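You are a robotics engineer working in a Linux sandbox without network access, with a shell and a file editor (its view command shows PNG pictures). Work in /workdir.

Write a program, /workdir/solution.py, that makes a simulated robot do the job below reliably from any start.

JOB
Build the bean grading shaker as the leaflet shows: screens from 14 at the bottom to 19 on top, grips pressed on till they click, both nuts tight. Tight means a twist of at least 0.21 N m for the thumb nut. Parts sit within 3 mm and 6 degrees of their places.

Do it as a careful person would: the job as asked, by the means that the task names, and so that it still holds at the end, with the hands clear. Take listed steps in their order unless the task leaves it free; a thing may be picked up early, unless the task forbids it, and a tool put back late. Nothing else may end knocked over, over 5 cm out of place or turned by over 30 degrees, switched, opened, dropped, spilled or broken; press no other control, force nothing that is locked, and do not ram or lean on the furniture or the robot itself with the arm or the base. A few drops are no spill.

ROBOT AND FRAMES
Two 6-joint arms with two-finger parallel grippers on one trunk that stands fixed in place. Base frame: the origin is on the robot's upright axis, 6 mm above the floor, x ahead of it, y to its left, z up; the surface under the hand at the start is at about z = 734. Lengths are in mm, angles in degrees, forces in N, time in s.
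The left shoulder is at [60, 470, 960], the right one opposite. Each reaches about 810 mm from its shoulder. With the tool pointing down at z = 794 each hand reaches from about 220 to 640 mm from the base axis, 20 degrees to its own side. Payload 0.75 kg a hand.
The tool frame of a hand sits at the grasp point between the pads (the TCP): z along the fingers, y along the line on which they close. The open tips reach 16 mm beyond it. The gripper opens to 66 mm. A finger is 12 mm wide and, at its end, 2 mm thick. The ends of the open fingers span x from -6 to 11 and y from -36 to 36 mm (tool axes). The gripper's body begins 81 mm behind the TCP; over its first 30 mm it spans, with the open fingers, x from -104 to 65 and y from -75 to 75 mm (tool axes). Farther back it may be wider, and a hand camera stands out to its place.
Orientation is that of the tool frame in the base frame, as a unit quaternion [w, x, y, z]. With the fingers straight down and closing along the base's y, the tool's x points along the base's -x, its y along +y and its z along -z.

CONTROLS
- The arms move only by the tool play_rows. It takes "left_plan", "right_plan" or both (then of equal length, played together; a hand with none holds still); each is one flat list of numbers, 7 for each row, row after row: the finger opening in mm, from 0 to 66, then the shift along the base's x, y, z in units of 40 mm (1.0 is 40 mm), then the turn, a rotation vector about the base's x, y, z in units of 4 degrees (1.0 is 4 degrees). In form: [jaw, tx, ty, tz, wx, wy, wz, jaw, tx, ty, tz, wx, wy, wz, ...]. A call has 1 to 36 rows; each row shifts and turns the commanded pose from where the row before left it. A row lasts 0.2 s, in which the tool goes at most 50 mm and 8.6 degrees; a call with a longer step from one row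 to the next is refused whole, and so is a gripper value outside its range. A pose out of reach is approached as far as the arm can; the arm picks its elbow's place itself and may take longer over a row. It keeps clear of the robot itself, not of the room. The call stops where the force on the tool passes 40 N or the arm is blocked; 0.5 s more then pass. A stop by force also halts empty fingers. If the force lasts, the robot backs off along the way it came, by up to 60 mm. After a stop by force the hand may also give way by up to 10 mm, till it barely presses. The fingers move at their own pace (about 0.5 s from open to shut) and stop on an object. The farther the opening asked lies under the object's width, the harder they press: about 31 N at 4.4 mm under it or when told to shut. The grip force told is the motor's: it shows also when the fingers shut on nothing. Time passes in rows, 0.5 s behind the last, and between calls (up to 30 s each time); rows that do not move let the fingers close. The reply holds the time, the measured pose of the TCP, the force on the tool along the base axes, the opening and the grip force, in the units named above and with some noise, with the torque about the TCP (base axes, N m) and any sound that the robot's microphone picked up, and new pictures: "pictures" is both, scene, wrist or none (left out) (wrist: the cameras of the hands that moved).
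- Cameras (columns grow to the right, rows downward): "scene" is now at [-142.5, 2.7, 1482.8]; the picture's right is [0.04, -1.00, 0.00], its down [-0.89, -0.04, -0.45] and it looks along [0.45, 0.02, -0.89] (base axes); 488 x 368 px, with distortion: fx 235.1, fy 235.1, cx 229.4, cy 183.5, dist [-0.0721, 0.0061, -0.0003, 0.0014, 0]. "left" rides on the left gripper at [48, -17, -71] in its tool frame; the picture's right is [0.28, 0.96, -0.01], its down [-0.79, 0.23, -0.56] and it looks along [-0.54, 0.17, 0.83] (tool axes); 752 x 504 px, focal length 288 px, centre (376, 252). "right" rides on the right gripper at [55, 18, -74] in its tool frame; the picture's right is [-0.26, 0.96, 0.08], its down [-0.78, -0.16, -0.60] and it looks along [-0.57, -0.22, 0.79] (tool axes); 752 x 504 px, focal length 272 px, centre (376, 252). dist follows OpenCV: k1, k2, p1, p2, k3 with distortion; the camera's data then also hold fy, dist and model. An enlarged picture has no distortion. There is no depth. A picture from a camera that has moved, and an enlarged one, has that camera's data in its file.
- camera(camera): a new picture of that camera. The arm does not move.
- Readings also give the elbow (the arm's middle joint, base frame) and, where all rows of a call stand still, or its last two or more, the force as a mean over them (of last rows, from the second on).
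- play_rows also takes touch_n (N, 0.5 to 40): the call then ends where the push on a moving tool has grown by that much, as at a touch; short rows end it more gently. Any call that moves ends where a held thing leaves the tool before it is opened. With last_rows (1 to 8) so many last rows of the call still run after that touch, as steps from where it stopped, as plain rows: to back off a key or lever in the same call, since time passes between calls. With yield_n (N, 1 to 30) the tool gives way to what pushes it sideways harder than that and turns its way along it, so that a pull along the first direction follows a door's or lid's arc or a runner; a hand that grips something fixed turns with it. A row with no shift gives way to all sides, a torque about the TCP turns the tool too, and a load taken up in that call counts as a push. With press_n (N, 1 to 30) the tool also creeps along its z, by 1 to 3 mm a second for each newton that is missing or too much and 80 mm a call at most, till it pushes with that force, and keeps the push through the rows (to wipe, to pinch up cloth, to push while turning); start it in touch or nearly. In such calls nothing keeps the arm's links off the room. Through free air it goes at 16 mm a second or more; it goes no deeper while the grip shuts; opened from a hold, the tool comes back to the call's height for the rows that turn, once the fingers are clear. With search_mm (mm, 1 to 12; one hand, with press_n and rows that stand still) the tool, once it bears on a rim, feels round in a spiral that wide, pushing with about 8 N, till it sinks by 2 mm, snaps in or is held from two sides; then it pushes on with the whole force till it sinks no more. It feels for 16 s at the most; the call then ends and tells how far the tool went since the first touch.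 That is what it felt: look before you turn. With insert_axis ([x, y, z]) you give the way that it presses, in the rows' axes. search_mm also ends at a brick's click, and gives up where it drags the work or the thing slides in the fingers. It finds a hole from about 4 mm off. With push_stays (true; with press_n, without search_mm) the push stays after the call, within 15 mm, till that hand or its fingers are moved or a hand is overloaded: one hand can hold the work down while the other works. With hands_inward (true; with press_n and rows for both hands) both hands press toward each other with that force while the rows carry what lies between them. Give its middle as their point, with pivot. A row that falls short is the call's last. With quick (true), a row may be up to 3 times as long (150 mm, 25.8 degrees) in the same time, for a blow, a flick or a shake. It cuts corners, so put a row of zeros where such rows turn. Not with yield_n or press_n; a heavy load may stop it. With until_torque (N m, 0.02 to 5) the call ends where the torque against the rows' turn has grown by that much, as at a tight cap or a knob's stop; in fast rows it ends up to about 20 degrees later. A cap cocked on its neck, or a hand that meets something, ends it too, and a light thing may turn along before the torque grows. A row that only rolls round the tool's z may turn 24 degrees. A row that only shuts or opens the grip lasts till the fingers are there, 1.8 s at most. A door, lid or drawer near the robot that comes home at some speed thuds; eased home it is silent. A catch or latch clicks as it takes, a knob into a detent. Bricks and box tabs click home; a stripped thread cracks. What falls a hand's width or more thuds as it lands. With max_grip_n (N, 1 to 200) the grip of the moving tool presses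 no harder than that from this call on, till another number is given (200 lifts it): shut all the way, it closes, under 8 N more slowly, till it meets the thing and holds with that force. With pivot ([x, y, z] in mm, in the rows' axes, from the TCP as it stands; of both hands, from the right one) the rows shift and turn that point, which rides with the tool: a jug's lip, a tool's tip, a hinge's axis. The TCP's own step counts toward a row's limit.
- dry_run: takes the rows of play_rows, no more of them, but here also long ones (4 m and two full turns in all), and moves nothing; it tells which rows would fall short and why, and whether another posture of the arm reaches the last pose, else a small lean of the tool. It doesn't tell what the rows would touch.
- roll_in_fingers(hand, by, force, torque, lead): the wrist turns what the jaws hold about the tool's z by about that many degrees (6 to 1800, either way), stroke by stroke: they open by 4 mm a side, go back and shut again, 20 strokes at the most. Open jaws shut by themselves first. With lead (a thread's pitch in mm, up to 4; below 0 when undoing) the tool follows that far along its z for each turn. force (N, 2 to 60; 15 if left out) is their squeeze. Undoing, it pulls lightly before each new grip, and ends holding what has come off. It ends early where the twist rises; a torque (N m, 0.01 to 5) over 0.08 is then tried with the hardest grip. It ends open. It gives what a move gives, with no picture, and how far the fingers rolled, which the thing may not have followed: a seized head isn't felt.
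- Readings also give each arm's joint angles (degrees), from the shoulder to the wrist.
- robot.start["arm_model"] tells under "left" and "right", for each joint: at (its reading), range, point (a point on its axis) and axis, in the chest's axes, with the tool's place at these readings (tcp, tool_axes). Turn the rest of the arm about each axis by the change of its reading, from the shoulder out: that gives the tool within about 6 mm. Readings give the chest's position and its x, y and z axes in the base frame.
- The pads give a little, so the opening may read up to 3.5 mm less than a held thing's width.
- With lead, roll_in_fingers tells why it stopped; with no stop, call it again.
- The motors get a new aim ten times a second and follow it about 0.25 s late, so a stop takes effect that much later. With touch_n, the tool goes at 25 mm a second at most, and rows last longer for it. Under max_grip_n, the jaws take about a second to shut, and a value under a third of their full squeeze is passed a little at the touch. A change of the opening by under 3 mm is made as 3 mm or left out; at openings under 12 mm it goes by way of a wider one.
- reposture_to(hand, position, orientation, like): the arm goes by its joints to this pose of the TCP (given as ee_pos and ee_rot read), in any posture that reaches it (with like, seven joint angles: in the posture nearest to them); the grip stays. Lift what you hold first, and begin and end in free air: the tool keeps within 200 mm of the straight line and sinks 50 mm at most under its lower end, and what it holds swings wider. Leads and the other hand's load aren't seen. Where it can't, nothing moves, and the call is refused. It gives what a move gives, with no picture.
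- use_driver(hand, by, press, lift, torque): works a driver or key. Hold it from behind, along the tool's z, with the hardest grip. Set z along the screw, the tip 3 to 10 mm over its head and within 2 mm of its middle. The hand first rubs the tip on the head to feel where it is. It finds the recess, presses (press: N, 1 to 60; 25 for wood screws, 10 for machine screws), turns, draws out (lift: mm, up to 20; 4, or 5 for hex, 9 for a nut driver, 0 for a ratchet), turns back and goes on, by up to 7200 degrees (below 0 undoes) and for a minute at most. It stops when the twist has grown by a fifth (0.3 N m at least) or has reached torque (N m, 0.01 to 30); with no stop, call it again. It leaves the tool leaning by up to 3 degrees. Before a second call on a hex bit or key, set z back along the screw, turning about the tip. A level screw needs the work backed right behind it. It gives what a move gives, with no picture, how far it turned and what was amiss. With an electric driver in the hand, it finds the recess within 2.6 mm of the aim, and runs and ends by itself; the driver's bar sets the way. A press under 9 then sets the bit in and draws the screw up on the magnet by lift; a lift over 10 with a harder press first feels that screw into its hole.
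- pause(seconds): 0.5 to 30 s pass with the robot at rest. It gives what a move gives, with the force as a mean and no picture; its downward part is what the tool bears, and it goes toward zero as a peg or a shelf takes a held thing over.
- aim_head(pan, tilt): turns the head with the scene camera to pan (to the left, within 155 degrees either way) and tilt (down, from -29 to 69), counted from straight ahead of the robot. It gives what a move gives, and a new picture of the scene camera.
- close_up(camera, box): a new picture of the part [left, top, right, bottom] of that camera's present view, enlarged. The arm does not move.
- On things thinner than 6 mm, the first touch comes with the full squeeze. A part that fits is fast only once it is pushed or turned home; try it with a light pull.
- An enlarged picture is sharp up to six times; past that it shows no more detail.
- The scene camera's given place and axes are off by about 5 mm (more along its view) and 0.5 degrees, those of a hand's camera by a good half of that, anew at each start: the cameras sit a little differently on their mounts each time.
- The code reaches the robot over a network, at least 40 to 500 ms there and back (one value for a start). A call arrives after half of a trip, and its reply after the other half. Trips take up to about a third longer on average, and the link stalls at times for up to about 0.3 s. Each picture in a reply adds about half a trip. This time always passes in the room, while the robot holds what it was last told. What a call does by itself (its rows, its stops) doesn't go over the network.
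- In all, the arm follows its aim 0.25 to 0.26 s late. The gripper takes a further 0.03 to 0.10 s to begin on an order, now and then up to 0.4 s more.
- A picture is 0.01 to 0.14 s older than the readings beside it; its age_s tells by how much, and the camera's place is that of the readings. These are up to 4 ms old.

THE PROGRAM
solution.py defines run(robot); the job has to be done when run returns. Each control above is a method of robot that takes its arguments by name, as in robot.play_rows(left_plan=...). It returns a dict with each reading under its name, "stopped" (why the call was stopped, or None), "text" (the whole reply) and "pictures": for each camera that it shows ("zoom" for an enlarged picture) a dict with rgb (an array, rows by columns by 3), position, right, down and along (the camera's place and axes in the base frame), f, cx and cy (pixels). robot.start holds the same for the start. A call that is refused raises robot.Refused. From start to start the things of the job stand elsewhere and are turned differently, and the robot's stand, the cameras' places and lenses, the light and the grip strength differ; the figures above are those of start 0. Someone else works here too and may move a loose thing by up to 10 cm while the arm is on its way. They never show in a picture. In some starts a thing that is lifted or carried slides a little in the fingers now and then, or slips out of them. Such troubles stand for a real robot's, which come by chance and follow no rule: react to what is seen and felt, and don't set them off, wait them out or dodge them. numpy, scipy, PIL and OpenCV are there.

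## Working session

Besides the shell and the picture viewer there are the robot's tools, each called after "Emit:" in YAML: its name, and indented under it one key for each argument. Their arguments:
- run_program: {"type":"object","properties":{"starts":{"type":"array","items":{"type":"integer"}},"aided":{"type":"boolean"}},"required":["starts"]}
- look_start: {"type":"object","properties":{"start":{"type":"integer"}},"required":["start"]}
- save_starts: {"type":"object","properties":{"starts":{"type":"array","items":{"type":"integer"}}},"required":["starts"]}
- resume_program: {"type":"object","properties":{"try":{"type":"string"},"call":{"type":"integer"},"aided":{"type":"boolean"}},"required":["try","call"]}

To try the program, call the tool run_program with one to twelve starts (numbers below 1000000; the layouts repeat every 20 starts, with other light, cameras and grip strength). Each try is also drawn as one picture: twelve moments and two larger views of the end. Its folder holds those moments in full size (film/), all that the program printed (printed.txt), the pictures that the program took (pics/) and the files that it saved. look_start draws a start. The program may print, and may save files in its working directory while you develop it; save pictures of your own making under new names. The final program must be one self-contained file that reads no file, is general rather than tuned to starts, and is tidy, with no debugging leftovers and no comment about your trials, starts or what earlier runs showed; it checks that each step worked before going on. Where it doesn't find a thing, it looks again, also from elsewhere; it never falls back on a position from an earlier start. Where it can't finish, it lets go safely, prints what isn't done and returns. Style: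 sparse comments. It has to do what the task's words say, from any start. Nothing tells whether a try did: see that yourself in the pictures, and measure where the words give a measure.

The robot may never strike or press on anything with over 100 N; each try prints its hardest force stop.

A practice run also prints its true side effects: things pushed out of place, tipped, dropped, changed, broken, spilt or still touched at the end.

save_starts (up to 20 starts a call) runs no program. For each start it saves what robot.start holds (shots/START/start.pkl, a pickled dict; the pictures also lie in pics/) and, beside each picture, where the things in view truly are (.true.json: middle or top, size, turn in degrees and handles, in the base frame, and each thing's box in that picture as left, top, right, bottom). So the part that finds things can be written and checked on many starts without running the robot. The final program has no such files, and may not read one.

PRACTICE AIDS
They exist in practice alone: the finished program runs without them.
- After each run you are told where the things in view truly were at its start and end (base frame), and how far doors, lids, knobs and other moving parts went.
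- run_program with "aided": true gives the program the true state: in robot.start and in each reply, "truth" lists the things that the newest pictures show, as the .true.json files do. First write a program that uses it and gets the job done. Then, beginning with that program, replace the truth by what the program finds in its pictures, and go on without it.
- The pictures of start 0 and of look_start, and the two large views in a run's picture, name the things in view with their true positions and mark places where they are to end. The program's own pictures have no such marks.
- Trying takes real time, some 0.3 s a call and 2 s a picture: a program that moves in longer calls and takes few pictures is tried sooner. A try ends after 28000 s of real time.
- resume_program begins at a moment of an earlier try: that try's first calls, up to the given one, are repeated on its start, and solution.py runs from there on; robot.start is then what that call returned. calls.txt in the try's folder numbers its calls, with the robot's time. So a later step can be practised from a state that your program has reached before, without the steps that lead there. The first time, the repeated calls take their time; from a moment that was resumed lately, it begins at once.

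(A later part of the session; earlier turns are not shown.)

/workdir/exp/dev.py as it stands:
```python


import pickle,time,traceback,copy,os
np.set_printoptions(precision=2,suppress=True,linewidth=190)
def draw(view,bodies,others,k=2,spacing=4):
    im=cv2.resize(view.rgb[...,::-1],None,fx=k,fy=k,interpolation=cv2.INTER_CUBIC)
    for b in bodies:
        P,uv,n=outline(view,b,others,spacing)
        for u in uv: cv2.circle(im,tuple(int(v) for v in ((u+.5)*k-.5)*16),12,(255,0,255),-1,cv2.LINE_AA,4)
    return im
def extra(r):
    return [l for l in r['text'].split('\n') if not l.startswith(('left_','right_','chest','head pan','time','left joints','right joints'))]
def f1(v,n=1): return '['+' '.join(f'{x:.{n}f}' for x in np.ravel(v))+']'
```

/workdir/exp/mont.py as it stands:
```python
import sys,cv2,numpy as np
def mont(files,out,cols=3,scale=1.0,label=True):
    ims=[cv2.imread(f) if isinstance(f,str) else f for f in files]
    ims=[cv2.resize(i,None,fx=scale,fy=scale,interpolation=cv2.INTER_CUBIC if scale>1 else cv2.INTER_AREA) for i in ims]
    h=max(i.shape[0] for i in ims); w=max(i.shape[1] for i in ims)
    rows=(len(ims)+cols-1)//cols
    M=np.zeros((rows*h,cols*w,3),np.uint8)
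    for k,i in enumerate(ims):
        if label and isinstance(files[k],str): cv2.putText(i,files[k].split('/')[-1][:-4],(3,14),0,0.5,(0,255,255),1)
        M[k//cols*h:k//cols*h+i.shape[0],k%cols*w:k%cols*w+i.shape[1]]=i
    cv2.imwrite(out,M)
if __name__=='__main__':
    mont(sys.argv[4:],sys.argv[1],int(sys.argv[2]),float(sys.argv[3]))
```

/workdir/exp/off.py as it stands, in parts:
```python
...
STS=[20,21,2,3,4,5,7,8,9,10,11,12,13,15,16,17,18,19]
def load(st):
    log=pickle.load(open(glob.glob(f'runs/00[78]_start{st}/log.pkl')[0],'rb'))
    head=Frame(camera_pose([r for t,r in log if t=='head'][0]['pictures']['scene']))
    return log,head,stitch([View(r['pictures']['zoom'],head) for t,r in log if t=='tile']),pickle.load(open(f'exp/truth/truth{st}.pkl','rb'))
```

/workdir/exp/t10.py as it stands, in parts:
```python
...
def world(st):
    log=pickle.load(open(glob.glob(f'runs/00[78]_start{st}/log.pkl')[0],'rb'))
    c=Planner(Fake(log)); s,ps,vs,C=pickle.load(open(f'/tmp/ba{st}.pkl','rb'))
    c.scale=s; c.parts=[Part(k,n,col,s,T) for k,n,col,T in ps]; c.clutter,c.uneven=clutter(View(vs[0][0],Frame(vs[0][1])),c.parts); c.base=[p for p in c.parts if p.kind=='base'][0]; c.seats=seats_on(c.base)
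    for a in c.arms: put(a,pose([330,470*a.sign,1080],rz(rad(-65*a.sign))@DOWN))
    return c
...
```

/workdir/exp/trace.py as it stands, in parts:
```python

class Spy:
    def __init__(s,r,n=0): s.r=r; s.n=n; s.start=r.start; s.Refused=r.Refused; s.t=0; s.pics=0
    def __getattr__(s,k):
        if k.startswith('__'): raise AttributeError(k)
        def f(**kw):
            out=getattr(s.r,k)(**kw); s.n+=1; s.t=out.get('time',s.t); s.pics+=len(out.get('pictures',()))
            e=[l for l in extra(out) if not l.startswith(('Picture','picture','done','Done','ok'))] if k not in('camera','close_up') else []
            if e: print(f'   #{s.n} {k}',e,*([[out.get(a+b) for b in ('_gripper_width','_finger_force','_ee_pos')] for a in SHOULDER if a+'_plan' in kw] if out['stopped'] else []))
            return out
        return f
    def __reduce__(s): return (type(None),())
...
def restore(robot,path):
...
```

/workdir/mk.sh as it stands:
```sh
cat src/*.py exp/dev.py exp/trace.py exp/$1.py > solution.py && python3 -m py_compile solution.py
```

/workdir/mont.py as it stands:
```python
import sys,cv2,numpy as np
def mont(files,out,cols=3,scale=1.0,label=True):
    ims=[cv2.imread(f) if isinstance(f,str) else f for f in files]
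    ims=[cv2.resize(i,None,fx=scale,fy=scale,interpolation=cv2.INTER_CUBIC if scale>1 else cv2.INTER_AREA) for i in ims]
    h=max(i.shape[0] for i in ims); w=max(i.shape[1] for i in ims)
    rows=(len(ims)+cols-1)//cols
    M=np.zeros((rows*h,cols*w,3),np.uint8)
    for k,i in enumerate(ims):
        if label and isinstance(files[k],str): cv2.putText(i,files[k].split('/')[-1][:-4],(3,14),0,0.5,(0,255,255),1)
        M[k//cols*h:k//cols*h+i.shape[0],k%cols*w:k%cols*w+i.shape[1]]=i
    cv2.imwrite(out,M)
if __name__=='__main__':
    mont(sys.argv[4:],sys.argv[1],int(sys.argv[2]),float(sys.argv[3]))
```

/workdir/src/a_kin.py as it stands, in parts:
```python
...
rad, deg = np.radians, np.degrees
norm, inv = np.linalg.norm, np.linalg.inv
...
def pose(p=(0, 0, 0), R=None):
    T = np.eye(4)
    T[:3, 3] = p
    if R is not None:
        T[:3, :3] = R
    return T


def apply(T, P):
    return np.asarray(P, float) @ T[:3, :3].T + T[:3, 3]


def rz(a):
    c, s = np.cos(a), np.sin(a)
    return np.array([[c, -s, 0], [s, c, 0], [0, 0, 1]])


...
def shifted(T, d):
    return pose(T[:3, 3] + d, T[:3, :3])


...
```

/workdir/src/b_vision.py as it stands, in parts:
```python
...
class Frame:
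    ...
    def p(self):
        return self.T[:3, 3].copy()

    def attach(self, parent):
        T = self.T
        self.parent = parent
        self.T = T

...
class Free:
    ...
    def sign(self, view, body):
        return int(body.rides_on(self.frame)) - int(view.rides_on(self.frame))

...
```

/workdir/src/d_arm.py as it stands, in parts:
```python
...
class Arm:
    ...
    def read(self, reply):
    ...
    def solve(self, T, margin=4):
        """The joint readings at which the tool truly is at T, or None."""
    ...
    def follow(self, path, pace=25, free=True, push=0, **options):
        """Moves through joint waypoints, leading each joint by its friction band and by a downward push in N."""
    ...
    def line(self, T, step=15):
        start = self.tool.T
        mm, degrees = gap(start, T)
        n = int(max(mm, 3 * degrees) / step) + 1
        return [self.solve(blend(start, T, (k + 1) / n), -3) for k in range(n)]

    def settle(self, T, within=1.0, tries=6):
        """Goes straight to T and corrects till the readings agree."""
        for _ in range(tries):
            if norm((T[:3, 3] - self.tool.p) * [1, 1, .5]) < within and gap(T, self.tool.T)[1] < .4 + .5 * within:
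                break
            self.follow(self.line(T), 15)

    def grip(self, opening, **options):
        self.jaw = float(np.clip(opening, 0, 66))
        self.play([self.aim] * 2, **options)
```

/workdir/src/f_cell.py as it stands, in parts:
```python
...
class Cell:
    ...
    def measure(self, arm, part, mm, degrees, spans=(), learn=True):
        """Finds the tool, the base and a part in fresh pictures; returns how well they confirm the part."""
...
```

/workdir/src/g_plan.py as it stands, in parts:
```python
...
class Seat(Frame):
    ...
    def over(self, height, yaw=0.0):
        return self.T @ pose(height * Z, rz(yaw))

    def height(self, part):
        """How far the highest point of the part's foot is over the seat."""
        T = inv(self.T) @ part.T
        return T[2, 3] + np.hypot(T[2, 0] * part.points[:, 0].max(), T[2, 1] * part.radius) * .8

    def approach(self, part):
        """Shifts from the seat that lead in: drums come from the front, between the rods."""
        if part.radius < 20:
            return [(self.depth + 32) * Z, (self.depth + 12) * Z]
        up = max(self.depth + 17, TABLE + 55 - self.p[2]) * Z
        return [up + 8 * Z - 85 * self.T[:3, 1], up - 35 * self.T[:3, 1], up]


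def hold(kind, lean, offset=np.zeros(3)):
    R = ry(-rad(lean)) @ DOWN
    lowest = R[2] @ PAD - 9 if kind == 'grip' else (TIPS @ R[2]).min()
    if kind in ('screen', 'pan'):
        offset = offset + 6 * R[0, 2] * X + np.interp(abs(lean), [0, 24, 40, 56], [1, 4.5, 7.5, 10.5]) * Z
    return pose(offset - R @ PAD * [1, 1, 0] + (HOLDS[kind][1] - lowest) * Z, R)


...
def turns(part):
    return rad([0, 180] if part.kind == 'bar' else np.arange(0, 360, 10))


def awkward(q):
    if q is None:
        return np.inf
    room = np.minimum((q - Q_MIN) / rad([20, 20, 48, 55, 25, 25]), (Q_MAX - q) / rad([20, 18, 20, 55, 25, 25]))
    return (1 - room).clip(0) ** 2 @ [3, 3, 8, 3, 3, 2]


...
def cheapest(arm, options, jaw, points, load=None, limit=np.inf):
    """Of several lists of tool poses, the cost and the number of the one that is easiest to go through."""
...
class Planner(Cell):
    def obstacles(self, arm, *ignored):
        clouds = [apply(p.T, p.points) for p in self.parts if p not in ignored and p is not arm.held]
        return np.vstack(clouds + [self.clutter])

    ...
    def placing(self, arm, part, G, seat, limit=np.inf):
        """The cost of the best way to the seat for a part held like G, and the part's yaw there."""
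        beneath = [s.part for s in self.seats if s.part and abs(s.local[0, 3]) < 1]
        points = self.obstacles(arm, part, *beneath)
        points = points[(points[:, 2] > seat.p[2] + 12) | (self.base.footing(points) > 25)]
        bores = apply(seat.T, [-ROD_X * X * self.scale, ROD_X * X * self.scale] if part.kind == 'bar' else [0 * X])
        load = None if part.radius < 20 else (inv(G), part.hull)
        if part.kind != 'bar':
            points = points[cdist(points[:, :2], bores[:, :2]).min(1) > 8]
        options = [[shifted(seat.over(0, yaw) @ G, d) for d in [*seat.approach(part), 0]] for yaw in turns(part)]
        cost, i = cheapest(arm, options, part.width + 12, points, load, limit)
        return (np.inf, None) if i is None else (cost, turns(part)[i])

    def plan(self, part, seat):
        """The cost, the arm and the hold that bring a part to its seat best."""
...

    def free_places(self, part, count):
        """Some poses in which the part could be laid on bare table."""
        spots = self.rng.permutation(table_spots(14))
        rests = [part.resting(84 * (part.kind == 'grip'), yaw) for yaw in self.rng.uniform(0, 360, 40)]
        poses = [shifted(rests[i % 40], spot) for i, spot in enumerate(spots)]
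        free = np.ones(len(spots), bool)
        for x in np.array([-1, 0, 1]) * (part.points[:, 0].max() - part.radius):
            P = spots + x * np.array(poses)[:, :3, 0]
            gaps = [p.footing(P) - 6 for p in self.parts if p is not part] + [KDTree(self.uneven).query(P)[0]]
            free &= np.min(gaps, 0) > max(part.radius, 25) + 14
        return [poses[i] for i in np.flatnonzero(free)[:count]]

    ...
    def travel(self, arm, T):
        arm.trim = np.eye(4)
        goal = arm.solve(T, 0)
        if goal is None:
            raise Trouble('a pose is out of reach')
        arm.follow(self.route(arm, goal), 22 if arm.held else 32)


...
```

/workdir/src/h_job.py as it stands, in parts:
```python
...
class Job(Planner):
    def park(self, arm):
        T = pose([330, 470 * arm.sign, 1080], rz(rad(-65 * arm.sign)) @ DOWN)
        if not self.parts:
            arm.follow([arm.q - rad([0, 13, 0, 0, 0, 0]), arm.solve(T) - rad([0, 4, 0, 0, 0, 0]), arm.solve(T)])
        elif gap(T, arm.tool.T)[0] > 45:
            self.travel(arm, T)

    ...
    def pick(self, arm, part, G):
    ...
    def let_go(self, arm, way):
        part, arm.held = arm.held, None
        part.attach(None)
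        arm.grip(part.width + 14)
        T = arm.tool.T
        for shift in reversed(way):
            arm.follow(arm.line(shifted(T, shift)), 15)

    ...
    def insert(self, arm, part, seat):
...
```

```bash
cd /workdir && awk '/STEP 11/,0' runs/019_start21/printed.txt | cut -c1-190 | head -120
```

```text
#413 t792 w896 ==== STEP 11 buffer pics 130 base [434.5 -23.5 738.0]
#413 t792 w896 PICK buffer [564.6 364.8 738.0] left lean 32
#416 t804 w903   see 1.00 tool [0.1 0.1 0.0][-0.2 0.1 -0.0] part [-0.1 -0.2 0.0][0.0 -0.0 -0.0] base [0.0 0.0]
#420 t811 w907   settle 1 [-0.4 -0.1 1.1][-0.1 0.2 0.2] q [-24 52 74 37 65 -113] b [0.0 0.2 0.1 -0.2 -0.1 0.0]
#421 t812 w908   shut 16.4 27.7
#423 t814 w911   see 0.76 tool [0.0 0.0 0.0][-0.0 -0.0 0.0] part [1.6 1.8 0.7][-1.5 -1.6 0.0] base [0.0 0.0]
#425 t822 w919   see 0.80 tool [0.4 -0.7 -0.7][0.0 0.1 -0.1] part [-0.9 -0.3 0.2][-2.1 1.7 -0.0] base [-0.8 0.1] SEAT [-0.4 -1.2 55.3] [1.9 2.1]
#430 t826 w926   see 0.71 tool [0.9 0.5 -0.2][-0.1 0.2 0.1] part [-1.9 1.6 1.2][0.3 0.6 -0.0] base [0.9 0.0] SEAT [-2.6 1.8 30.5] [1.0 -0.0]
#438 t840 w947   settle 8 [0.6 -1.0 1.8][0.1 0.0 -0.1] q [-49 21 74 -1 54 11] b [-0.0 0.2 -0.1 0.1 0.0 -0.1]
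#439 t842 w950   push 0 miss [0.7 -0.5 6.0][-0.3 -0.3 -0.1] F [10 -12 6] M [0.33 0.18 0.02] t6 0.03 w 16.4
#442 t842 w960   see 0.75 tool [-0.3 -0.3 0.1][0.0 -0.0 0.1] part [1.3 0.3 -0.4][2.1 -1.9 0.0] base [0.0 -0.0] SEAT [1.9 -0.6 25.0] [-2.3 -1.9]
#447 t848 w980   see 0.74 tool [0.4 -0.2 -0.5][0.1 -0.1 -0.1] part [2.0 1.0 0.1][3.0 -5.1 -0.0] base [0.1 0.0] SEAT [2.2 1.1 27.0] [-4.9 -3.2]
#450 t856 w985   settle 3 [0.0 0.1 -0.4][0.1 0.2 -0.0] q [-46 21 74 -12 56 15] b [-0.1 0.0 0.1 0.2 0.1 -0.2]
#451 t857 w989   push 0 miss [0.9 1.1 3.4][-0.1 -0.1 0.1] F [4 -2 6] M [0.22 0.18 -0.03] t6 -0.01 w 16.4
#452 t859 w1000   push 0 miss [0.4 1.0 2.1][0.1 -0.0 0.3] F [3 0 6] M [0.25 0.25 -0.06] t6 -0.01 w 18.5
#453 t860 w1010   push 0 miss [0.9 1.0 1.0][0.1 0.1 0.1] F [2 -0 5] M [0.29 0.22 -0.06] t6 0.02 w 19.2
#454 t862 w1017   push 0 miss [0.7 1.2 2.0][0.0 -0.1 0.1] F [3 -2 6] M [0.26 0.19 -0.05] t6 0.01 w 19.2
#457 t862 w1025   see 0.93 tool [0.1 -0.4 0.3][0.1 0.1 -0.0] part [-1.1 -1.2 -0.3][-2.8 2.0 0.1] base [0.0 -0.1] SEAT [-0.3 -0.2 -0.9] [2.0 2.7]
#462 t870 w1042   see 1.00 tool [-0.4 1.0 0.5][-0.1 -0.0 0.1] part [0.2 0.2 -1.0][2.4 -2.2 0.0] base [0.0 0.0] SEAT [-0.2 -0.0 -1.9] [-0.2 0.3]
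#462 t870 w1042 ==== STEP 12 buffer pics 147 base [434.8 -23.6 738.0]
#462 t870 w1042 PICK buffer [651.6 -196.7 738.0] right lean -32
#465 t884 w1050   see 1.00 tool [-0.1 -0.1 -0.8][-0.1 0.1 -0.1] part [0.7 0.2 0.0][0.0 0.0 0.0] base [-0.1 -0.1]
#467 t888 w1052   settle 1 [-0.2 -0.3 1.2][-0.0 -0.1 0.2] q [22 56 66 19 30 146] b [0.0 0.1 -0.2 -0.1 0.1 0.1]
#468 t890 w1053   shut 16.4 27.6
#470 t892 w1057   see 0.89 tool [0.1 -0.3 0.3][-0.1 0.1 0.0] part [0.1 -0.2 -1.3][0.0 -0.3 -0.0] base [-0.2 0.0]
#474 t910 w1075   see 0.90 tool [-0.8 -0.6 -0.1][-0.1 -0.0 -0.1] part [-0.1 -0.1 0.1][-0.2 -0.2 -0.0] base [-1.6 0.3] SEAT [2.2 -0.4 56.7] [-0.6 0.3]
#479 t915 w1084   see 0.71 tool [1.9 -0.3 -0.6][0.1 -0.0 0.0] part [0.4 -1.5 0.3][-5.8 -1.6 0.0] base [2.0 -0.4] SEAT [0.7 -2.1 32.0] [-1.8 5.6]
#487 t930 w1103   settle 8 [-0.4 -0.5 -0.1][0.0 -0.0 -0.1] q [50 13 86 -15 51 -144] b [0.0 0.0 -0.2 0.1 0.1 -0.1]
#488 t931 w1107   push 0 miss [1.2 -0.2 5.9][0.1 -0.6 -0.2] F [3 4 14] M [-0.30 0.24 -0.12] t6 0.03 w 16.4
#491 t931 w1117   see 0.73 tool [1.2 0.4 -0.2][-0.0 0.1 0.7] part [0.3 2.1 -4.0][4.6 -1.5 0.0] base [1.0 0.1] SEAT [1.5 2.3 20.9] [-2.1 -4.7]
#495 t936 w1139   see 0.77 tool [-0.6 -0.4 0.4][0.1 0.4 -0.6] part [0.8 0.6 3.2][5.0 -2.2 0.0] base [-0.9 -0.1] SEAT [1.1 0.1 34.7] [-2.0 -5.1]
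#503 t950 w1155   settle 8 [-0.1 0.4 0.2][0.1 0.1 0.1] q [52 19 75 -16 66 -147] b [0.0 -0.1 0.0 0.1 0.0 0.1]
#504 t952 w1160   push 0 miss [0.6 0.5 5.0][0.2 -0.5 0.1] F [4 6 14] M [-0.28 0.21 -0.08] t6 -0.01 w 16.4
#507 t952 w1169   see 0.86 tool [0.3 0.4 -0.3][-0.0 -0.0 0.3] part [-0.5 0.9 0.0][3.5 2.1 0.0] base [0.7 0.2] SEAT [-0.2 1.7 24.0] [1.6 -3.7]
#511 t956 w1183   see 0.83 tool [-0.3 -0.4 0.9][-0.2 -0.1 -0.3] part [-0.1 -0.1 -0.5][0.4 -0.4 0.0] base [-0.7 -0.1] SEAT [-0.1 -0.4 32.4] [-0.6 -0.4]
#513 t961 w1187   settle 2 [-0.2 -0.0 -0.9][0.0 0.0 -0.2] q [53 20 73 -20 69 -145] b [-0.0 0.0 -0.1 0.1 -0.0 0.1]
#514 t962 w1192   push 0 miss [1.0 0.3 2.6][0.2 -0.3 -0.2] F [3 4 6] M [-0.18 0.08 -0.08] t6 0.00 w 16.8
#515 t964 w1203   push 0 miss [1.0 0.1 3.2][0.3 -0.4 -0.2] F [4 4 6] M [-0.17 0.15 -0.04] t6 -0.02 w 19.2
#516 t966 w1214   push 0 miss [2.4 0.0 9.1][0.6 -0.9 -0.3] F [4 4 16] M [-0.12 0.23 -0.17] t6 0.12 w 19.2
#519 t966 w1224   see 0.77 tool [-0.0 0.7 -0.5][-0.3 -0.2 0.3] part [0.5 -0.4 -0.4][-2.2 0.3 -0.0] base [1.5 0.2] SEAT [1.6 0.2 9.6] [-0.8 1.8]
#523 t970 w1242   see 0.88 tool [0.3 -0.5 -0.1][0.4 0.3 -0.2] part [-0.1 -0.7 0.8][-2.9 -0.7 0.0] base [-1.3 -0.2] SEAT [1.8 -0.6 29.1] [-0.4 2.7]
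#525 t975 w1246   settle 2 [-0.2 -0.3 -0.1][0.2 0.1 -0.0] q [52 18 77 -17 63 -146] b [0.0 -0.1 -0.0 0.1 -0.0 -0.0]
#526 t977 w1249   push 0 miss [0.1 0.2 4.4][0.4 -0.3 0.0] F [2 4 11] M [-0.26 0.22 -0.09] t6 0.01 w 19.2
#529 t977 w1259   see 0.89 tool [-0.0 0.4 -0.5][0.1 -0.2 0.0] part [-0.0 0.0 0.0][0.2 0.9 -0.0] base [0.0 0.1] SEAT [0.1 0.7 23.2] [0.5 -0.7]
#533 t980 w1271   see 0.91 tool [-0.6 -0.6 0.6][-0.1 0.0 -0.1] part [0.0 0.0 -0.0][0.3 -0.0 0.0] base [-0.2 -0.1] SEAT [-0.4 0.3 30.0] [-0.0 -0.2]
#541 t993 w1282   settle 8 [0.4 0.5 0.1][0.2 -0.1 0.1] q [52 18 77 -18 63 -145] b [-0.0 -0.1 0.1 0.1 0.0 -0.1]
#542 t994 w1285   push 0 miss [0.7 -0.3 0.7][0.1 -0.3 0.1] F [-2 -2 1] M [0.21 -0.21 0.07] t6 -0.00 w 19.2
#543 t996 w1294   push 0 miss [0.9 -0.8 2.4][-0.0 -0.2 -0.1] F [3 3 6] M [-0.21 0.19 -0.08] t6 0.01 w 19.2
#544 t998 w1303   push 0 miss [0.8 -1.0 2.8][-0.0 -0.3 -0.1] F [3 3 6] M [-0.17 0.18 -0.08] t6 0.02 w 19.2
#545 t999 w1311   push 0 miss [1.0 -0.7 2.4][-0.1 -0.3 -0.2] F [4 3 7] M [-0.19 0.15 -0.09] t6 0.02 w 19.2
#548 t999 w1321   see 0.98 tool [-0.6 0.5 -1.0][-0.2 -0.4 0.3] part [-0.0 -0.1 -0.0][-0.2 -0.1 -0.0] base [-0.2 -0.0] SEAT [0.7 -0.5 -1.5] [-0.8 0.5]
#553 t1008 w1337   see 0.99 tool [0.6 0.1 1.0][-0.0 0.3 -0.5] part [-0.7 0.3 -0.9][1.1 0.7 0.0] base [0.0 0.1] SEAT [0.1 -0.3 -2.4] [-0.1 -0.6]
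#553 t1008 w1337 ==== STEP 13 thumb nut pics 182 base [434.8 -23.5 738.0]
```

View /workdir/runs/019_start21/film.png

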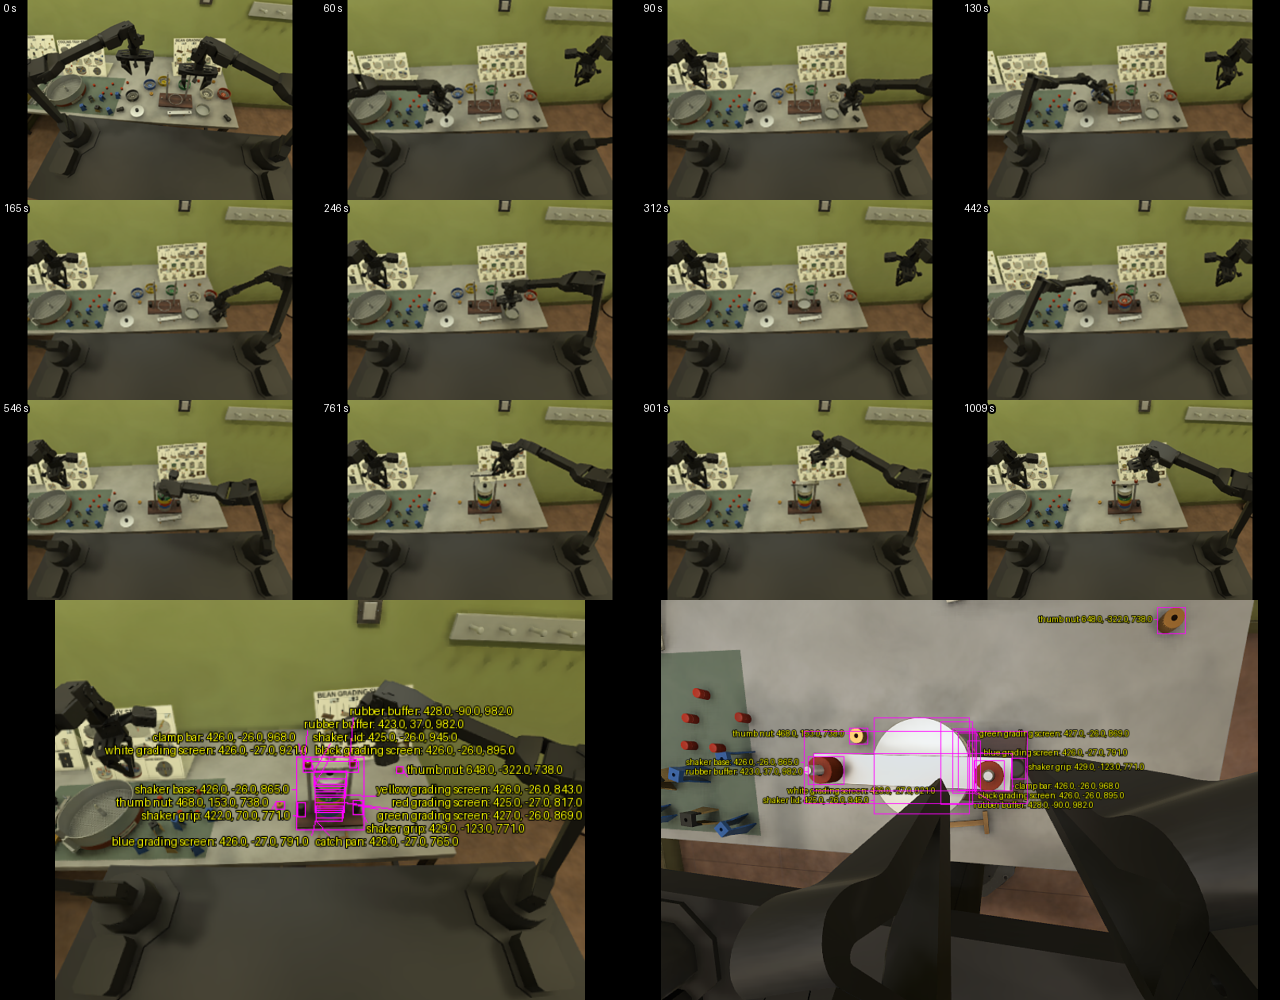

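```bash
cd /workdir && ls shots/0/pics; python3 - <<'E'
import json
d=json.load(open('shots/0/pics/000_scene.true.json'))
print(type(d))
L=d if isinstance(d,list) else list(d.values())[0]
for t in L:
    s=json.dumps(t)
    if any(k in s for k in ('nut','base','buffer','bar')): print(s[:600])
E
ls runs/013_start20 runs/014_start20 | head -40; grep -c . runs/01[0-4]*/printed.txt; python3 - <<'E'
import pickle,numpy as np
for s in (13,21):
    d=pickle.load(open(f'/workdir/runs/019_start{s}/step13.pkl','rb')); print(s,d['n'],d['scale'],[(p[1],p[3][:3,3].round(1)) for p in d['parts'] if p[0] in('base','nut')])
    print([(k,pickle.load(open(f'/workdir/runs/019_start{s}/step{k}.pkl','rb'))['n']) for k in range(14)])
E
sed -n '1,6p;548,556p' runs/019_start21/calls.txt | cut -c1-160
```

```text
000_left.json
000_left.png
000_left.true.json
000_right.json
000_right.png
000_right.true.json
000_scene.json
000_scene.png
000_scene.true.json
<class 'dict'>
runs/013_start20:
calls.txt
film
film.png
log.pkl
pics
printed.txt
solution.py

runs/014_start20:
calls.txt
film
film.png
o01_prepick.png
o02_hover.png
o03_hover2.png
o04_down.png
o05_roll.png
o06_roll.png
o07_roll.png
o08_roll.png
o09_roll.png
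o10_roll.png
o11_roll.png
o12_roll.png
o13_roll.png
o14_roll.png
pics
printed.txt
solution.py
runs/010_start20/printed.txt:15
runs/011_start20/printed.txt:74
runs/012_start20/printed.txt:0
runs/012_start21/printed.txt:0
runs/013_start20/printed.txt:0
runs/014_start20/printed.txt:60
13 583 1.0120459850750758 [('base', array([451.9, -67.5, 738. ])), ('thumb nut', array([639.4, 240.4, 738. ])), ('thumb nut', array([ 614.7, -356.4,  738. ]))]
[(0, 37), (1, 67), (2, 104), (3, 147), (4, 180), (5, 208), (6, 239), (7, 283), (8, 348), (9, 376), (10, 405), (11, 453), (12, 499), (13, 583)]
21 553 0.9642512958579378 [('base', array([434.8, -23.5, 738. ])), ('thumb nut', array([474. , 155.8, 738. ])), ('thumb nut', array([ 658.8, -317.2,  738. ]))]
[(0, 35), (1, 62), (2, 113), (3, 154), (4, 187), (5, 221), (6, 257), (7, 286), (8, 319), (9, 352), (10, 379), (11, 413), (12, 462), (13, 553)]
1 1.0 s reposture_to
2 2.1 s reposture_to
3 7.0 s play_rows
4 12.9 s play_rows
5 14.3 s aim_head
6 14.8 s close_up
548 1000.4 s close_up
549 1003.8 s play_rows
550 1005.8 s play_rows
551 1007.5 s play_rows
552 1007.8 s camera
553 1008.4 s close_upTraceback (most recent call last):
  File "<stdin>", line 5, in <module>
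TypeError: 'float' object is not iterable
```

```bash
cd /workdir && python3 - <<'E'
import json
d=json.load(open('shots/0/pics/000_scene.true.json'))
print(d.keys())
for k,L in d.items():
  if isinstance(L,list):
    for t in L:
        s=json.dumps(t)
        if any(k in s for k in ('nut','base','buffer','bar')): print(s[:500])
E
cat runs/014_start20/printed.txt | cut -c1-220 | sed -n 10,40p
```

```text
dict_keys(['time_s', 'things'])
{"name": "clamp bar", "centre": [362.0, -72.0, 749.0], "size": [169.0, 26.0, 14.0], "yaw": -104.0, "tilt": 0, "foot_top_z": [742.0, 756.0], "box": [233, 143, 279, 162]}
{"name": "rubber buffer", "centre": [490.0, 97.0, 742.0], "size": [22.0, 22.0, 16.0], "yaw": -22.0, "tilt": 0, "foot_top_z": [734.0, 750.0], "box": [211, 122, 217, 129]}
{"name": "rubber buffer", "centre": [604.0, -433.0, 742.0], "size": [22.0, 22.0, 16.0], "yaw": 111.0, "tilt": 0, "foot_top_z": [734.0, 750.0], "box": [336, 107, 342, 114]}
{"name": "thumb nut", "centre": [609.0, 256.0, 742.0], "size": [28.0, 28.0, 16.0], "yaw": -86.0, "tilt": 0, "foot_top_z": [734.0, 750.0], "box": [176, 99, 183, 107]}
{"name": "thumb nut", "centre": [556.0, -497.0, 742.0], "size": [28.0, 28.0, 16.0], "yaw": -180.0, "tilt": 0, "foot_top_z": [734.0, 750.0], "box": [351, 116, 360, 124]}
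{"name": "shaker base", "centre": [453.0, -108.0, 878.0], "size": [248.0, 124.0, 289.0], "yaw": -100.0, "tilt": 0, "foot_top_z": [734.0, 1022.0], "box": [230, 70, 301, 153]}
at t 50.2 miss [-0.03 -0.52 -0.78] [-0.09  0.08 -0.1 ] F [15.3 -2.1 -6.9] M [-0.07 -0.11  0.03] w 45.0 0.1 []
shut t 51.6 miss [-1.14 -0.03 -0.89] [ 0.02  0.1  -0.1 ] F [13.9 -0.3 -0.7] M [-0.08  0.01  0.01] w 26.1 32.7 []
lift t 53.9 miss [ 554.25 -497.4   829.49]  F [-2.8  0.4 -7.1] M [-0.05 -0.32 -0.01] w 26.1 32.6 []
2
hover obs [array([-0.36,  0.1 , -0.11,  0.  , -0.01, -0.  ]), array([-1.93, -1.34,  0.66,  0.32,  0.53,  0.  ]), array([-0.09, -0.2 , -0.  ,  0.  ,  0.  , -0.06])] [array([ 0.95, 40.  ]), array([  0.94, 142.  ])]
1
hover t 65.1 miss [-0.32 -0.09  0.52] [-0.1   0.16 -0.15] F [17.6 14.4  7.2] M [-0.28  0.23 -0.06] w 26.1 33.5 []
hover2 obs [array([-0.12,  0.07,  0.06, -0.01, -0.02, -0.  ]), array([-0.06, -0.08, -0.04, -0.14,  0.22, -0.  ]), array([0., 0., 0., 0., 0., 0.])] [array([ 0.95, 39.  ]), array([  0.99, 143.  ])]
down-4 t 68.0 miss [-1.25  0.19 -2.91] [ 0.11 -0.04  0.01] F [18.1 15.3  6.9] M [-0.43  0.2  -0.03] w 26.1 33.0 []
down-9 t 69.4 miss [-1.13  0.09 -2.81] [ 0.65 -0.59  0.  ] F [ 4.   4.9 11.6] M [-0.02 -0.26 -0.07] w 26.1 32.9 []
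down obs [array([ 0.04,  0.  ,  0.04,  0.  , -0.  , -0.  ]), array([ 0.22,  0.08, -0.24,  0.61,  0.43,  0.  ]), array([-0.  , -0.04,  0.  ,  0.1 ,  0.05, -0.01])] [array([ 0.93, 41.  ]), array([  0.97, 144.  ])]
roll t 108.3 miss [ 4.5  -6.56 -3.91] [  -3.18   -0.44 -174.02] F [-1.9 -0.1 -0.4] M [-0.24 -0.07 -0.04] w 26.8 12.5 ['fingers rolled: 153.0', 'strokes: 5', 'stopped: the arm has no room for the strokes']
the arm has no room for the strokes
roll obs [array([ 0.45, -0.1 , -0.08, -0.02,  0.06,  0.  ]), array([ 2.42,  1.54,  0.53, -0.13, -2.39,  0.  ]), array([-0.31,  0.16,  0.  , -0.  , -0.  ,  0.05])] [array([ 0.94, 50.  ]), array([  0.39, 152.  ])]
nut in base [ 73.51   3.16 275.45]
roll t 136.7 miss [ 5.44 -7.11 -2.85] [  -2.58    0.18 -129.63] F [4.2 2.7 1.6] M [ 0.25 -0.47  0.05] w 26.7 12.4 ['fingers rolled: 15.0', 'strokes: 3', 'stopped: the arm has no room for the strokes']
the arm has no room for the strokes
roll obs [array([ 0.24, -0.14,  0.13,  0.  ,  0.  ,  0.  ]), array([ 1.08,  1.35, -0.85, -0.13,  0.12, -0.  ]), array([-0.02,  1.2 ,  0.  , -0.  ,  0.  ,  0.35])] [array([ 0.95, 39.  ]), array([  0.41, 149.  ])]
nut in base [ 73.     1.29 275.5 ]
roll t 191.4 miss [ 4.83 -8.74 43.78] [  -3.22   -0.64 -173.81] F [-10.9  -9.4 -10.3] M [ 0.24 -0.23  0.04] w 65.7 0.2 ['stopped: the force on the tool changed by as much as was asked; the commanded pose is now the measu
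the force on the tool changed by as much as was asked; the commanded pose is now the measured one
roll obs [array([-0.15, -0.04,  0.15, -0.  ,  0.  , -0.  ]), array([-0.98, -0.1 , -0.93, -0.04, -0.18, -0.  ]), array([ 0.77,  1.78,  0.  , -0.  ,  0.  ,  0.52])] [array([ 0.45, 73.  ]), array([  0.61, 109.  ])]
nut in base [ 74.2   -1.01 319.73]
roll t 198.1 miss [ 4.59 -8.82 43.84] [  -3.05   -0.59 -173.81] F [-2.3 -2.1 -3.6] M [0.03 0.07 0.01] w 0.0 8.5 ['fingers rolled: 0.0', 'strokes: 0', 'stopped: the jaws are shut, and hold nothing']
the jaws are shut, and hold nothing
roll obs [array([-0.12, -0.01,  0.17, -0.05, -0.07,  0.  ]), array([-0.72, -0.2 , -1.03, -3.  ,  2.02,  0.  ]), array([-0.13, -0.01, -0.  , -0.  , -0.  , -0.  ])] [array([ 0.72, 78.  ]), array([  0.62, 111.  ])]
nut in base [ 74.95  -1.67 318.77]
roll t 201.9 miss [ 4.49 -8.89 43.78] [  -3.09   -0.71 -173.81] F [-3.6 -1.9 -3.8] M [0.05 0.09 0.01] w 0.0 8.0 ['fingers rolled: 0.0', 'strokes: 0', 'stopped: the jaws are shut, and hold nothing']
the jaws are shut, and hold nothing
roll obs [array([-0.08,  0.03, -0.1 , -0.04, -0.06,  0.  ]), array([-0.42, -0.36,  0.59, -2.46,  1.67, -0.  ]), array([-0.03,  0.13,  0.  , -0.  , -0.  ,  0.04])] [array([ 0.75, 77.  ]), array([  0.57, 115.  ])]
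nut in base [ 75.55  -2.04 319.56]
```

```bash
cd /workdir && cat exp/t10.py exp/plan_all.sh exp/off.py exp/t7.py; ls /tmp/ba*.pkl
```

```text
exec(open('exp/off.py').read())
class Fake:
    Refused=KeyError
    def __init__(s,log): s.start=log[0][1]; s.log=log
    def reposture_to(s,**k): return s.start
def world(st):
    log=pickle.load(open(glob.glob(f'runs/00[78]_start{st}/log.pkl')[0],'rb'))
    c=Planner(Fake(log)); s,ps,vs,C=pickle.load(open(f'/tmp/ba{st}.pkl','rb'))
    c.scale=s; c.parts=[Part(k,n,col,s,T) for k,n,col,T in ps]; c.clutter,c.uneven=clutter(View(vs[0][0],Frame(vs[0][1])),c.parts); c.base=[p for p in c.parts if p.kind=='base'][0]; c.seats=seats_on(c.base)
    for a in c.arms: put(a,pose([330,470*a.sign,1080],rz(rad(-65*a.sign))@DOWN))
    return c
def put(a,T):
    a.q=a.solve(T,-5); a.tool.T=T; a.forearm.T=forearm_pose(T,a.q)
if __name__=='__main__':
  for st in [int(a) for a in sys.argv[1:]] or STS:
    c=world(st); out=[]; t0=time.time(); tr=0
    for seat in c.seats:
        part=min([p for p in c.parts if p.name==seat.name and p.parent is None],key=lambda p:p.p[1]*np.sign(seat.local[0,3]))
        cost,a,G=c.plan(part,seat)
        if cost>5:
            r=c.relay(part,seat,min(cost,30)-2.5)
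            if r:
                out.append(f'[{cost:.0f} {r[0].side[0]}>{r[2][0,3]:.0f},{r[2][1,3]:.0f}]'); part.T=r[2]; cost,a,G=c.plan(part,seat)
        if a is None: out.append(f'{part.kind[:3]}:NONE')
        else:
            _,yaw=c.placing(a,part,G,seat); park=a.tool.T; t1=time.time(); n=''
            lean=deg(np.arccos(-G[2,2]))*np.sign(-G[2,0]); qs=a.solve(shifted(seat.over(seat.depth,yaw)@G,0))
            try:
                a.jaw=a.width=part.width+PLAY; T=shifted(part.T@G,HOVER*Z); n+=str(len(c.route(a,a.solve(T)))); put(a,T)
                part.T=T@inv(G); part.attach(a.tool); a.held=part; a.jaw=a.width=part.width
                T=shifted(seat.over(0,yaw)@G,seat.approach(part)[0]); n+=str(len(c.route(a,a.solve(T))))
            except Trouble: n+='X'
            a.held=None; put(a,park); tr+=time.time()-t1
            out.append(f'{part.kind[:2]}:{a.side[0]}{lean:+.0f} {cost:.1f} e{deg(qs[2]):.0f} {n}')
        part.attach(c.base); part.T=seat.T; seat.part=part
    print(st,' | '.join(out),f'{time.time()-t0-tr:.0f}s {tr:.0f}s',len(c.clutter),flush=True)
export OPENBLAS_NUM_THREADS=1
(python3 exp/t10.py 20 21 2 3 4 5 7 8 9  > /tmp/a.txt 2>&1 &  python3 exp/t10.py 10 11 12 13 15 16 17 18 19 > /tmp/b.txt 2>&1; wait); cat /tmp/a.txt /tmp/b.txt | sed -E 's/ e[0-9]+ [0-9]+//g; s/ \| / /g; s/[a-z]{2}:[lr][-+][0-9]+ [0-3]\.[0-9] /. /g' | tail -30
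import glob,sys
for f in sorted(glob.glob('src/*.py'))+['exp/dev.py']: exec(compile(open(f).read(),f,'exec'))
from mont import mont
STS=[20,21,2,3,4,5,7,8,9,10,11,12,13,15,16,17,18,19]
def load(st):
    log=pickle.load(open(glob.glob(f'runs/00[78]_start{st}/log.pkl')[0],'rb'))
    head=Frame(camera_pose([r for t,r in log if t=='head'][0]['pictures']['scene']))
    return log,head,stitch([View(r['pictures']['zoom'],head) for t,r in log if t=='tile']),pickle.load(open(f'exp/truth/truth{st}.pkl','rb'))
exec(open('exp/off.py').read())
class Fake:
    Refused=KeyError
    def __init__(s,log): s.start=log[0][1]; s.log=log
    def reposture_to(s,**k): return s.start
    def aim_head(s,**k): return [r for t,r in s.log if t=='head'][0]
_find=find
def find(v,p,o,*a):
    sc=_find(v,p,o,*a); out.append(f'{sc:.2f}'[-3:]); return sc
for st in [int(a) for a in sys.argv[1:]] or STS:
    log,head,v,truth=load(st); t0=time.time(); out=[]
    c=Cell(Fake(log)); c.aim_head(0,50); v.parent=c.head; c.gauge(v); out[:]=out[28:]; c.recognise(v); c.recognise(v); miss=16-len(c.parts); s0=c.scale; t1=time.time(); reg=[]
    for a in c.arms:
        for t,r in log:
            if t in('start','park','view') and a.side in r['pictures']:
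                for b in c.arms: b.read(r)
                w=View(r['pictures'][a.side],a.camera,c.links).freeze(); n=len(a.sightings)
                c.register(a,w,*((9,3) if n==0 else (5,1.5))); reg.append(f'{support([(w,p) for p in c.parts],c.parts)[0]:.2f}'[-3:])
    t2=time.time(); mf=c.adjust(v); t3=time.time()
    A=[];B=[]
    for p in c.parts:
        nm={'screen 14':'blue','screen 15':'red g','screen 16':'yellow','screen 17':'green','screen 18':'black','screen 19':'white'}.get(p.name,p.name)
        ts=[t for t in truth if nm in t['name'] and norm(p.middle[:2]-t['centre'][:2])<40]
        if ts and p.kind!='grip': A.append(p.middle); B.append(ts[0]['centre'])
    A,B=np.array(A),np.array(B); M=cv2.estimateAffinePartial2D(A[:,:2].copy(),B[:,:2].copy(),ransacReprojThreshold=5)[0]
    print(st,miss,' '.join(out),'|',' '.join(reg),f's {s0:.3f}->{c.scale:.3f} true/est {np.hypot(*M[0,:2]):.4f} res {abs(np.c_[A[:,:2],np.ones(len(A))]@M.T-B[:,:2]).max():.1f}',np.round(mf),f'{t1-t0:.0f} {t2-t1:.0f} {t3-t2:.0f}s',flush=True)
    C,U=clutter(v,c.parts); im=draw(v,c.parts,c.parts,1,5)
    for u,P in zip(v.project(np.c_[C[:,:2],0*C[:,0]+TABLE]),C): cv2.circle(im,tuple(int(x) for x in u),3,(0,int(255-min(255,(P[2]-TABLE)*3)),255),-1)
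    cv2.imwrite(f'/tmp/det{st}.png',im[int(v.centre[1]-230):int(v.centre[1]+250)])
    pickle.dump((c.scale,[(p.kind,p.name,p.colour,p.T) for p in c.parts],[(dict(rgb=w.rgb,f=w.f,cx=w.centre[0]+.5,cy=w.centre[1]+.5),w.T) for w in [v]+[x[1] for a in c.arms for x in a.sightings]],(C,U)),open(f'/tmp/ba{st}.pkl','wb'))
/tmp/ba10.pkl
/tmp/ba11.pkl
/tmp/ba12.pkl
/tmp/ba13.pkl
/tmp/ba15.pkl
/tmp/ba16.pkl
/tmp/ba17.pkl
/tmp/ba18.pkl
/tmp/ba19.pkl
/tmp/ba2.pkl
/tmp/ba20.pkl
/tmp/ba21.pkl
/tmp/ba3.pkl
/tmp/ba4.pkl
/tmp/ba5.pkl
/tmp/ba7.pkl
/tmp/ba8.pkl
/tmp/ba9.pkl
```

```bash
cd /workdir && cat > exp/t14.py <<'E'
__name__='x'
exec(open('exp/t10.py').read())
for st in [int(a) for a in sys.argv[1:]] or STS:
    c=world(st)
    for seat in c.seats:
        part=min([p for p in c.parts if p.name==seat.name and p.parent is None],key=lambda p:p.p[1]*np.sign(seat.local[0,3]))
        part.attach(c.base); part.T=seat.T; seat.part=part
    for seat in c.seats[13:]:
        pts=c.obstacles(c.arms[0],seat.part); pts=pts[norm((pts-seat.p)[:,:2],axis=1)>12]
        out=[]
        for a in c.arms:
            o=[]
            for lean in (0,16,24,32,40,48,-16,-24,-32,-40,-48):
                G=hold('nut',lean); runs=[[]]; last=None
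                for yaw in rad(np.arange(720,0,-10)):
                    T=seat.over(0,yaw)@G; q=a.solve(T)
                    ok=cheapest(a,[[T]],40,pts,None,2.5)[1] is not None
                    if not ok or (runs[-1] and abs(q-last).max()>rad(30)): runs.append([])
                    if ok: runs[-1].append(yaw); last=q
                o.append(f'{10*max(0,max(map(len,runs))-1):3d}')
            out.append(' '.join(o))
        print(f'{st:2d}',f1(seat.p,0).ljust(16),' | '.join(out),flush=True)
E
OPENBLAS_NUM_THREADS=1 python3 exp/t14.py
```

```text
20 [464 -48 1022]     0   0   0   0  20  60   0   0   0   0  20 |   0   0  50  90 110  80   0  20  40  50  50
20 [439 -181 1022]    0   0   0   0   0   0   0   0   0   0   0 | 330 230 210 200 200  90 110 100  90  90  90
21 [430 40 1004]      0  50 100 120 130 140  20  40  50  60  60 |   0   0   0  40  60  70   0   0  10  30  40
21 [436 -87 1004]     0   0   0   0   0  50   0   0   0   0  20 |   0 130 140 150 150  80  50  70  70  70  80
 2 [401 96 1020]    110 180 180 180 180  90  80  80  80  80  80 |   0   0   0   0  10  50   0   0   0   0  20
 2 [403 -38 1020]     0   0   0  50  80  70   0   0  20  40  40 |   0  80 110 120 140 140  30  50  60  60  60
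 3 [439 80 1020]      0  90 120 130 150 150  40  50  60  70  70 |   0   0   0   0   0  50   0   0   0   0  20
 3 [433 -54 1020]     0   0   0   0  40  60   0   0   0  10  30 |   0  50 100 120 130 140  20  40  50  60  60
 4 [443 -66 1023]     0   0   0   0   0  60   0   0   0   0  20 |   0  50 100 120 130 100  20  40  50  60  60
 4 [432 -202 1023]    0   0   0   0   0   0   0   0   0   0   0 | 340 270 240 220 210  90 120 110 100  90  90
 5 [444 53 1002]      0  50 110 120 130 130  20  40  50  60  60 |   0   0   0   0  40  50   0   0   0  20  30
 5 [416 -70 1002]     0   0   0   0  50  70   0   0   0  20  40 |   0 130 140 160 160  80  60  60  70  70  70
 7 [443 99 1021]      0 110 130 150 150 150  50  60  70  70  80 |   0   0   0   0   0  20   0   0   0   0   0
 7 [425 -34 1021]     0   0   0  30  70  80   0   0  10  30  40 |   0   0  80 110 120 130   0  40  50  50  60
 8 [465 73 1008]      0  40 100 120 130 140  10  40  50  60  60 |   0   0   0   0   0  40   0   0   0   0  10
 8 [451 -55 1008]     0   0   0   0  40  70   0   0   0  20  30 |   0  30  90 110 130 130  10  40  50  60  60
 9 [459 2 1013]       0   0   0  60  80 100   0   0  20  30  40 |   0   0   0  40  80  80   0   0  20  30  40
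 9 [481 -127 1013]    0   0   0   0   0   0   0   0   0   0   0 |   0 100 120 140 140 160  50  60  60  60  70
10 [439 99 1006]      0 140 150 150 160  80  60  60  70  70  80 |   0   0   0   0   0  20   0   0   0   0  10
10 [422 -27 1006]     0   0   0  60  90  80   0   0  20  40  50 |   0  20  90 120 120 140   0  40  50  50  60
11 [450 -82 1006]     0   0   0   0   0  40   0   0   0   0  20 |   0 100 120 140 140 100  40  60  60  60  60
11 [434 -209 1006]    0   0   0   0   0   0   0   0   0   0   0 | 330 310 250 230 220 100 140 120 110 100 100
12 [491 3 1010]       0   0   0   0  60  80   0   0   0  20  30 |   0   0   0   0  50  80   0   0   0  20  40
12 [520 -123 1010]    0   0   0   0   0   0   0   0   0   0   0 |   0   0  80 110 120 130   0  30  40  60  60
13 [447 -1 1019]      0   0   0  60  90 100   0   0  20  40  40 |   0   0   0  60  90  90   0   0  20  30  50
13 [462 -134 1019]    0   0   0   0   0   0   0   0   0   0   0 |   0 140 150 150 160 170  60  70  70  70  80
15 [427 150 1008]   330 230 210 200 190  90 100 100  90  90  90 |   0   0   0   0   0   0   0   0   0   0   0
15 [440 22 1008]      0   0  70  90 110  80   0  20  30  50  60 |   0   0   0  50  80  90   0   0  20  30  40
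16 [408 105 1019]   320 180 180 180 180  90  80  80  80  80  80 |   0   0   0   0   0  50   0   0   0   0  20
16 [438 -26 1019]     0   0   0  30  70  60   0   0  10  30  40 |   0   0  60  90 110 120   0  20  40  50  50
17 [426 -39 1008]     0   0   0  30  70  90   0   0  10  30  40 |   0  50 100 120 130  90  20  40  50  60  60
17 [434 -168 1008]    0   0   0   0   0   0   0   0   0   0   0 | 330 240 210 210 200  90 100  90 100 100  90
18 [483 53 1013]      0   0  40  80 100 120   0  10  40  40  50 |   0   0   0   0   0  50   0   0   0   0  20
18 [475 -78 1013]     0   0   0   0   0  20   0   0   0   0  10 |   0   0  90 110 120 130   0  30  50  60  60
19 [476 6 1004]       0   0   0  50  80 100   0   0  20  30  40 |   0   0   0  30  70  70   0   0   0  20  40
19 [463 -119 1004]    0   0   0   0   0   0   0   0   0   0   0 |   0 130 150 150 160  80  60  70  70  70  80
```

```bash
cd /workdir && python3 - <<'E'
import re
s=open('src/g_plan.py').read()
s=s.replace("""        options = [[shifted(seat.over(0, yaw) @ G, d) for d in [*seat.approach(part), 0]] for yaw in turns(part)]
""","""        twists = rad([0, 50] if part.kind == 'nut' else [0])
        options = [[shifted(seat.over(0, yaw) @ G, d) for d in seat.approach(part)]
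                   + [seat.over(0, yaw - a) @ G for a in twists] for yaw in turns(part)]
""")
s=s.replace("""    def free_places(self, part, count):""","""    def sweep(self, nut, seat):
        \"\"\"The arm, the hold and the clockwise run of yaws with which a nut on its rod is best turned.\"\"\"
        points = self.obstacles(self.arms[0], nut)
        points, runs = points[norm((points - seat.p)[:, :2], axis=1) > 13], []
        for arm, lean in product(self.arms, (0, 16, 24, 32, 40, 48, -32, -48)):
            G, yaws, last = hold('nut', lean), [], None
            for yaw in rad(np.arange(720, 0, -10)):
                T = seat.over(-5, yaw) @ G
                q = arm.solve(T) if cheapest(arm, [[T]], nut.width + 14, points)[0] < 2.5 else None
                yaws = yaws[-15:] + [yaw] if q is not None and last is not None and norm(q - last) < 1 else [yaw]
                runs.append((len(yaws) - abs(lean) / 5 - awkward(q), arm, G, yaws))
                last = q
        return max(runs, key=lambda run: run[0])[1:]

    def free_places(self, part, count):""")
open('src/g_plan.py','w').write(s)
s=open('exp/trace.py').read()
s=s.replace("s.pics+=len(out.get('pictures',()))","s.pics+=len(out.get('pictures',()))\n            if out.get('truth') and out.get('pictures'): TRUTH[:]=out['truth']")
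s=s.replace("class Spy:","TRUTH=[]\ndef true(name,p):\n    ts=[t for t in TRUTH if name in t['name'] and norm(np.array(t['centre'])-p)<60]\n    return f\"{f1(ts[0]['centre'],0)} yaw {ts[0]['yaw']} tilt {ts[0]['tilt']}\" if ts else '?'\nclass Spy:")
open('exp/trace.py','w').write(s)
E
cat > exp/e10.py <<'E'
def cone(c,a,seat,T0,angles,drop=0):
    ax=pose(seat.p)
    return [a.solve(shifted(ax,-drop*Z)@pose(R=rz(-t))@inv(ax)@T0,-3) for t in angles]
def run(robot):
    st=21 if abs(robot.start['time']-1008)<20 else 13
    c=restore(robot,f'/workdir/runs/019_start{st}/step13.pkl'); seat=c.seats[14]
    nut=min([p for p in c.parts if p.kind=='nut'],key=lambda p:p.p[1])
    cost,a,G=c.plan(nut,seat); c.pick(a,nut,G); c.insert(a,nut,seat)
    T0=a.tool.T
    for k in (0,25): a.follow(cone(c,a,seat,T0,rad(k+np.arange(5,26,5))),25,False,3)
    c.let_go(a,[]); nut.attach(c.base)
    b,G,yaws=c.sweep(nut,seat); print('sweep',b.side,f'lean {deg(np.arccos(-G[2,2]))*np.sign(-G[2,0]):.0f}',len(yaws))
    c.measure(a,nut,2,[3,3,0],(130,70)); print('NUT',f'{seat.height(nut):.2f}',true('nut',nut.middle),'BASE',true('base',c.base.middle))
    a.follow(a.line(shifted(a.tool.T,35*Z)))
    if b is not a: c.park(a); a=b
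    a.jaw=nut.width+13
    at=lambda yaw,up=0: seat.over(apply(inv(seat.T),nut.p)[2]+up,yaw)@G
    c.travel(a,at(yaws[0],35)); hard=0
    for i in range(45):
        a.settle(at(yaws[0]),1.5); c.measure(a,nut,[.3,.3,1],[1,1,0]); print('NUT',i,f'{apply(inv(seat.T),nut.p)[2]:.2f}',true('nut',nut.middle),'BASE',true('base',c.base.middle),f1(c.base.p),f'{deg(np.arctan2(*c.base.T[1::-1,0])):.1f}')
        a.settle(at(yaws[0]),.8,3); a.grip(0)
        ys=np.linspace(yaws[0],yaws[-1],2*len(yaws)-1)[1:]; n=2 if hard else 6; top=0; k=0
        while k<len(ys):
            a.follow([a.solve(at(y,-.3),-3) for y in ys[k:k+n]],30,False,2*(i<3)); t6=a.moment@a.tool.T[:3,2]; top=max(top,abs(t6)); k+=n
            if top>.15: n=2
        hard+=top>.15
        a.grip(nut.width+13)
        if hard>=4: break
        a.follow([a.solve(at(y),-3) for y in yaws[::-1]],35)
    c.measure(a,nut,[.3,.3,1],[1,1,0],(130,70)); print('NUT',i,f'{apply(inv(seat.T),nut.p)[2]:.2f}',true('nut',nut.middle),'BASE',true('base',c.base.middle))
    a.follow(a.line(shifted(a.tool.T,35*Z)))
    print('\n'*3000)
E
sh mk.sh e10
```

```text
(no output)
```

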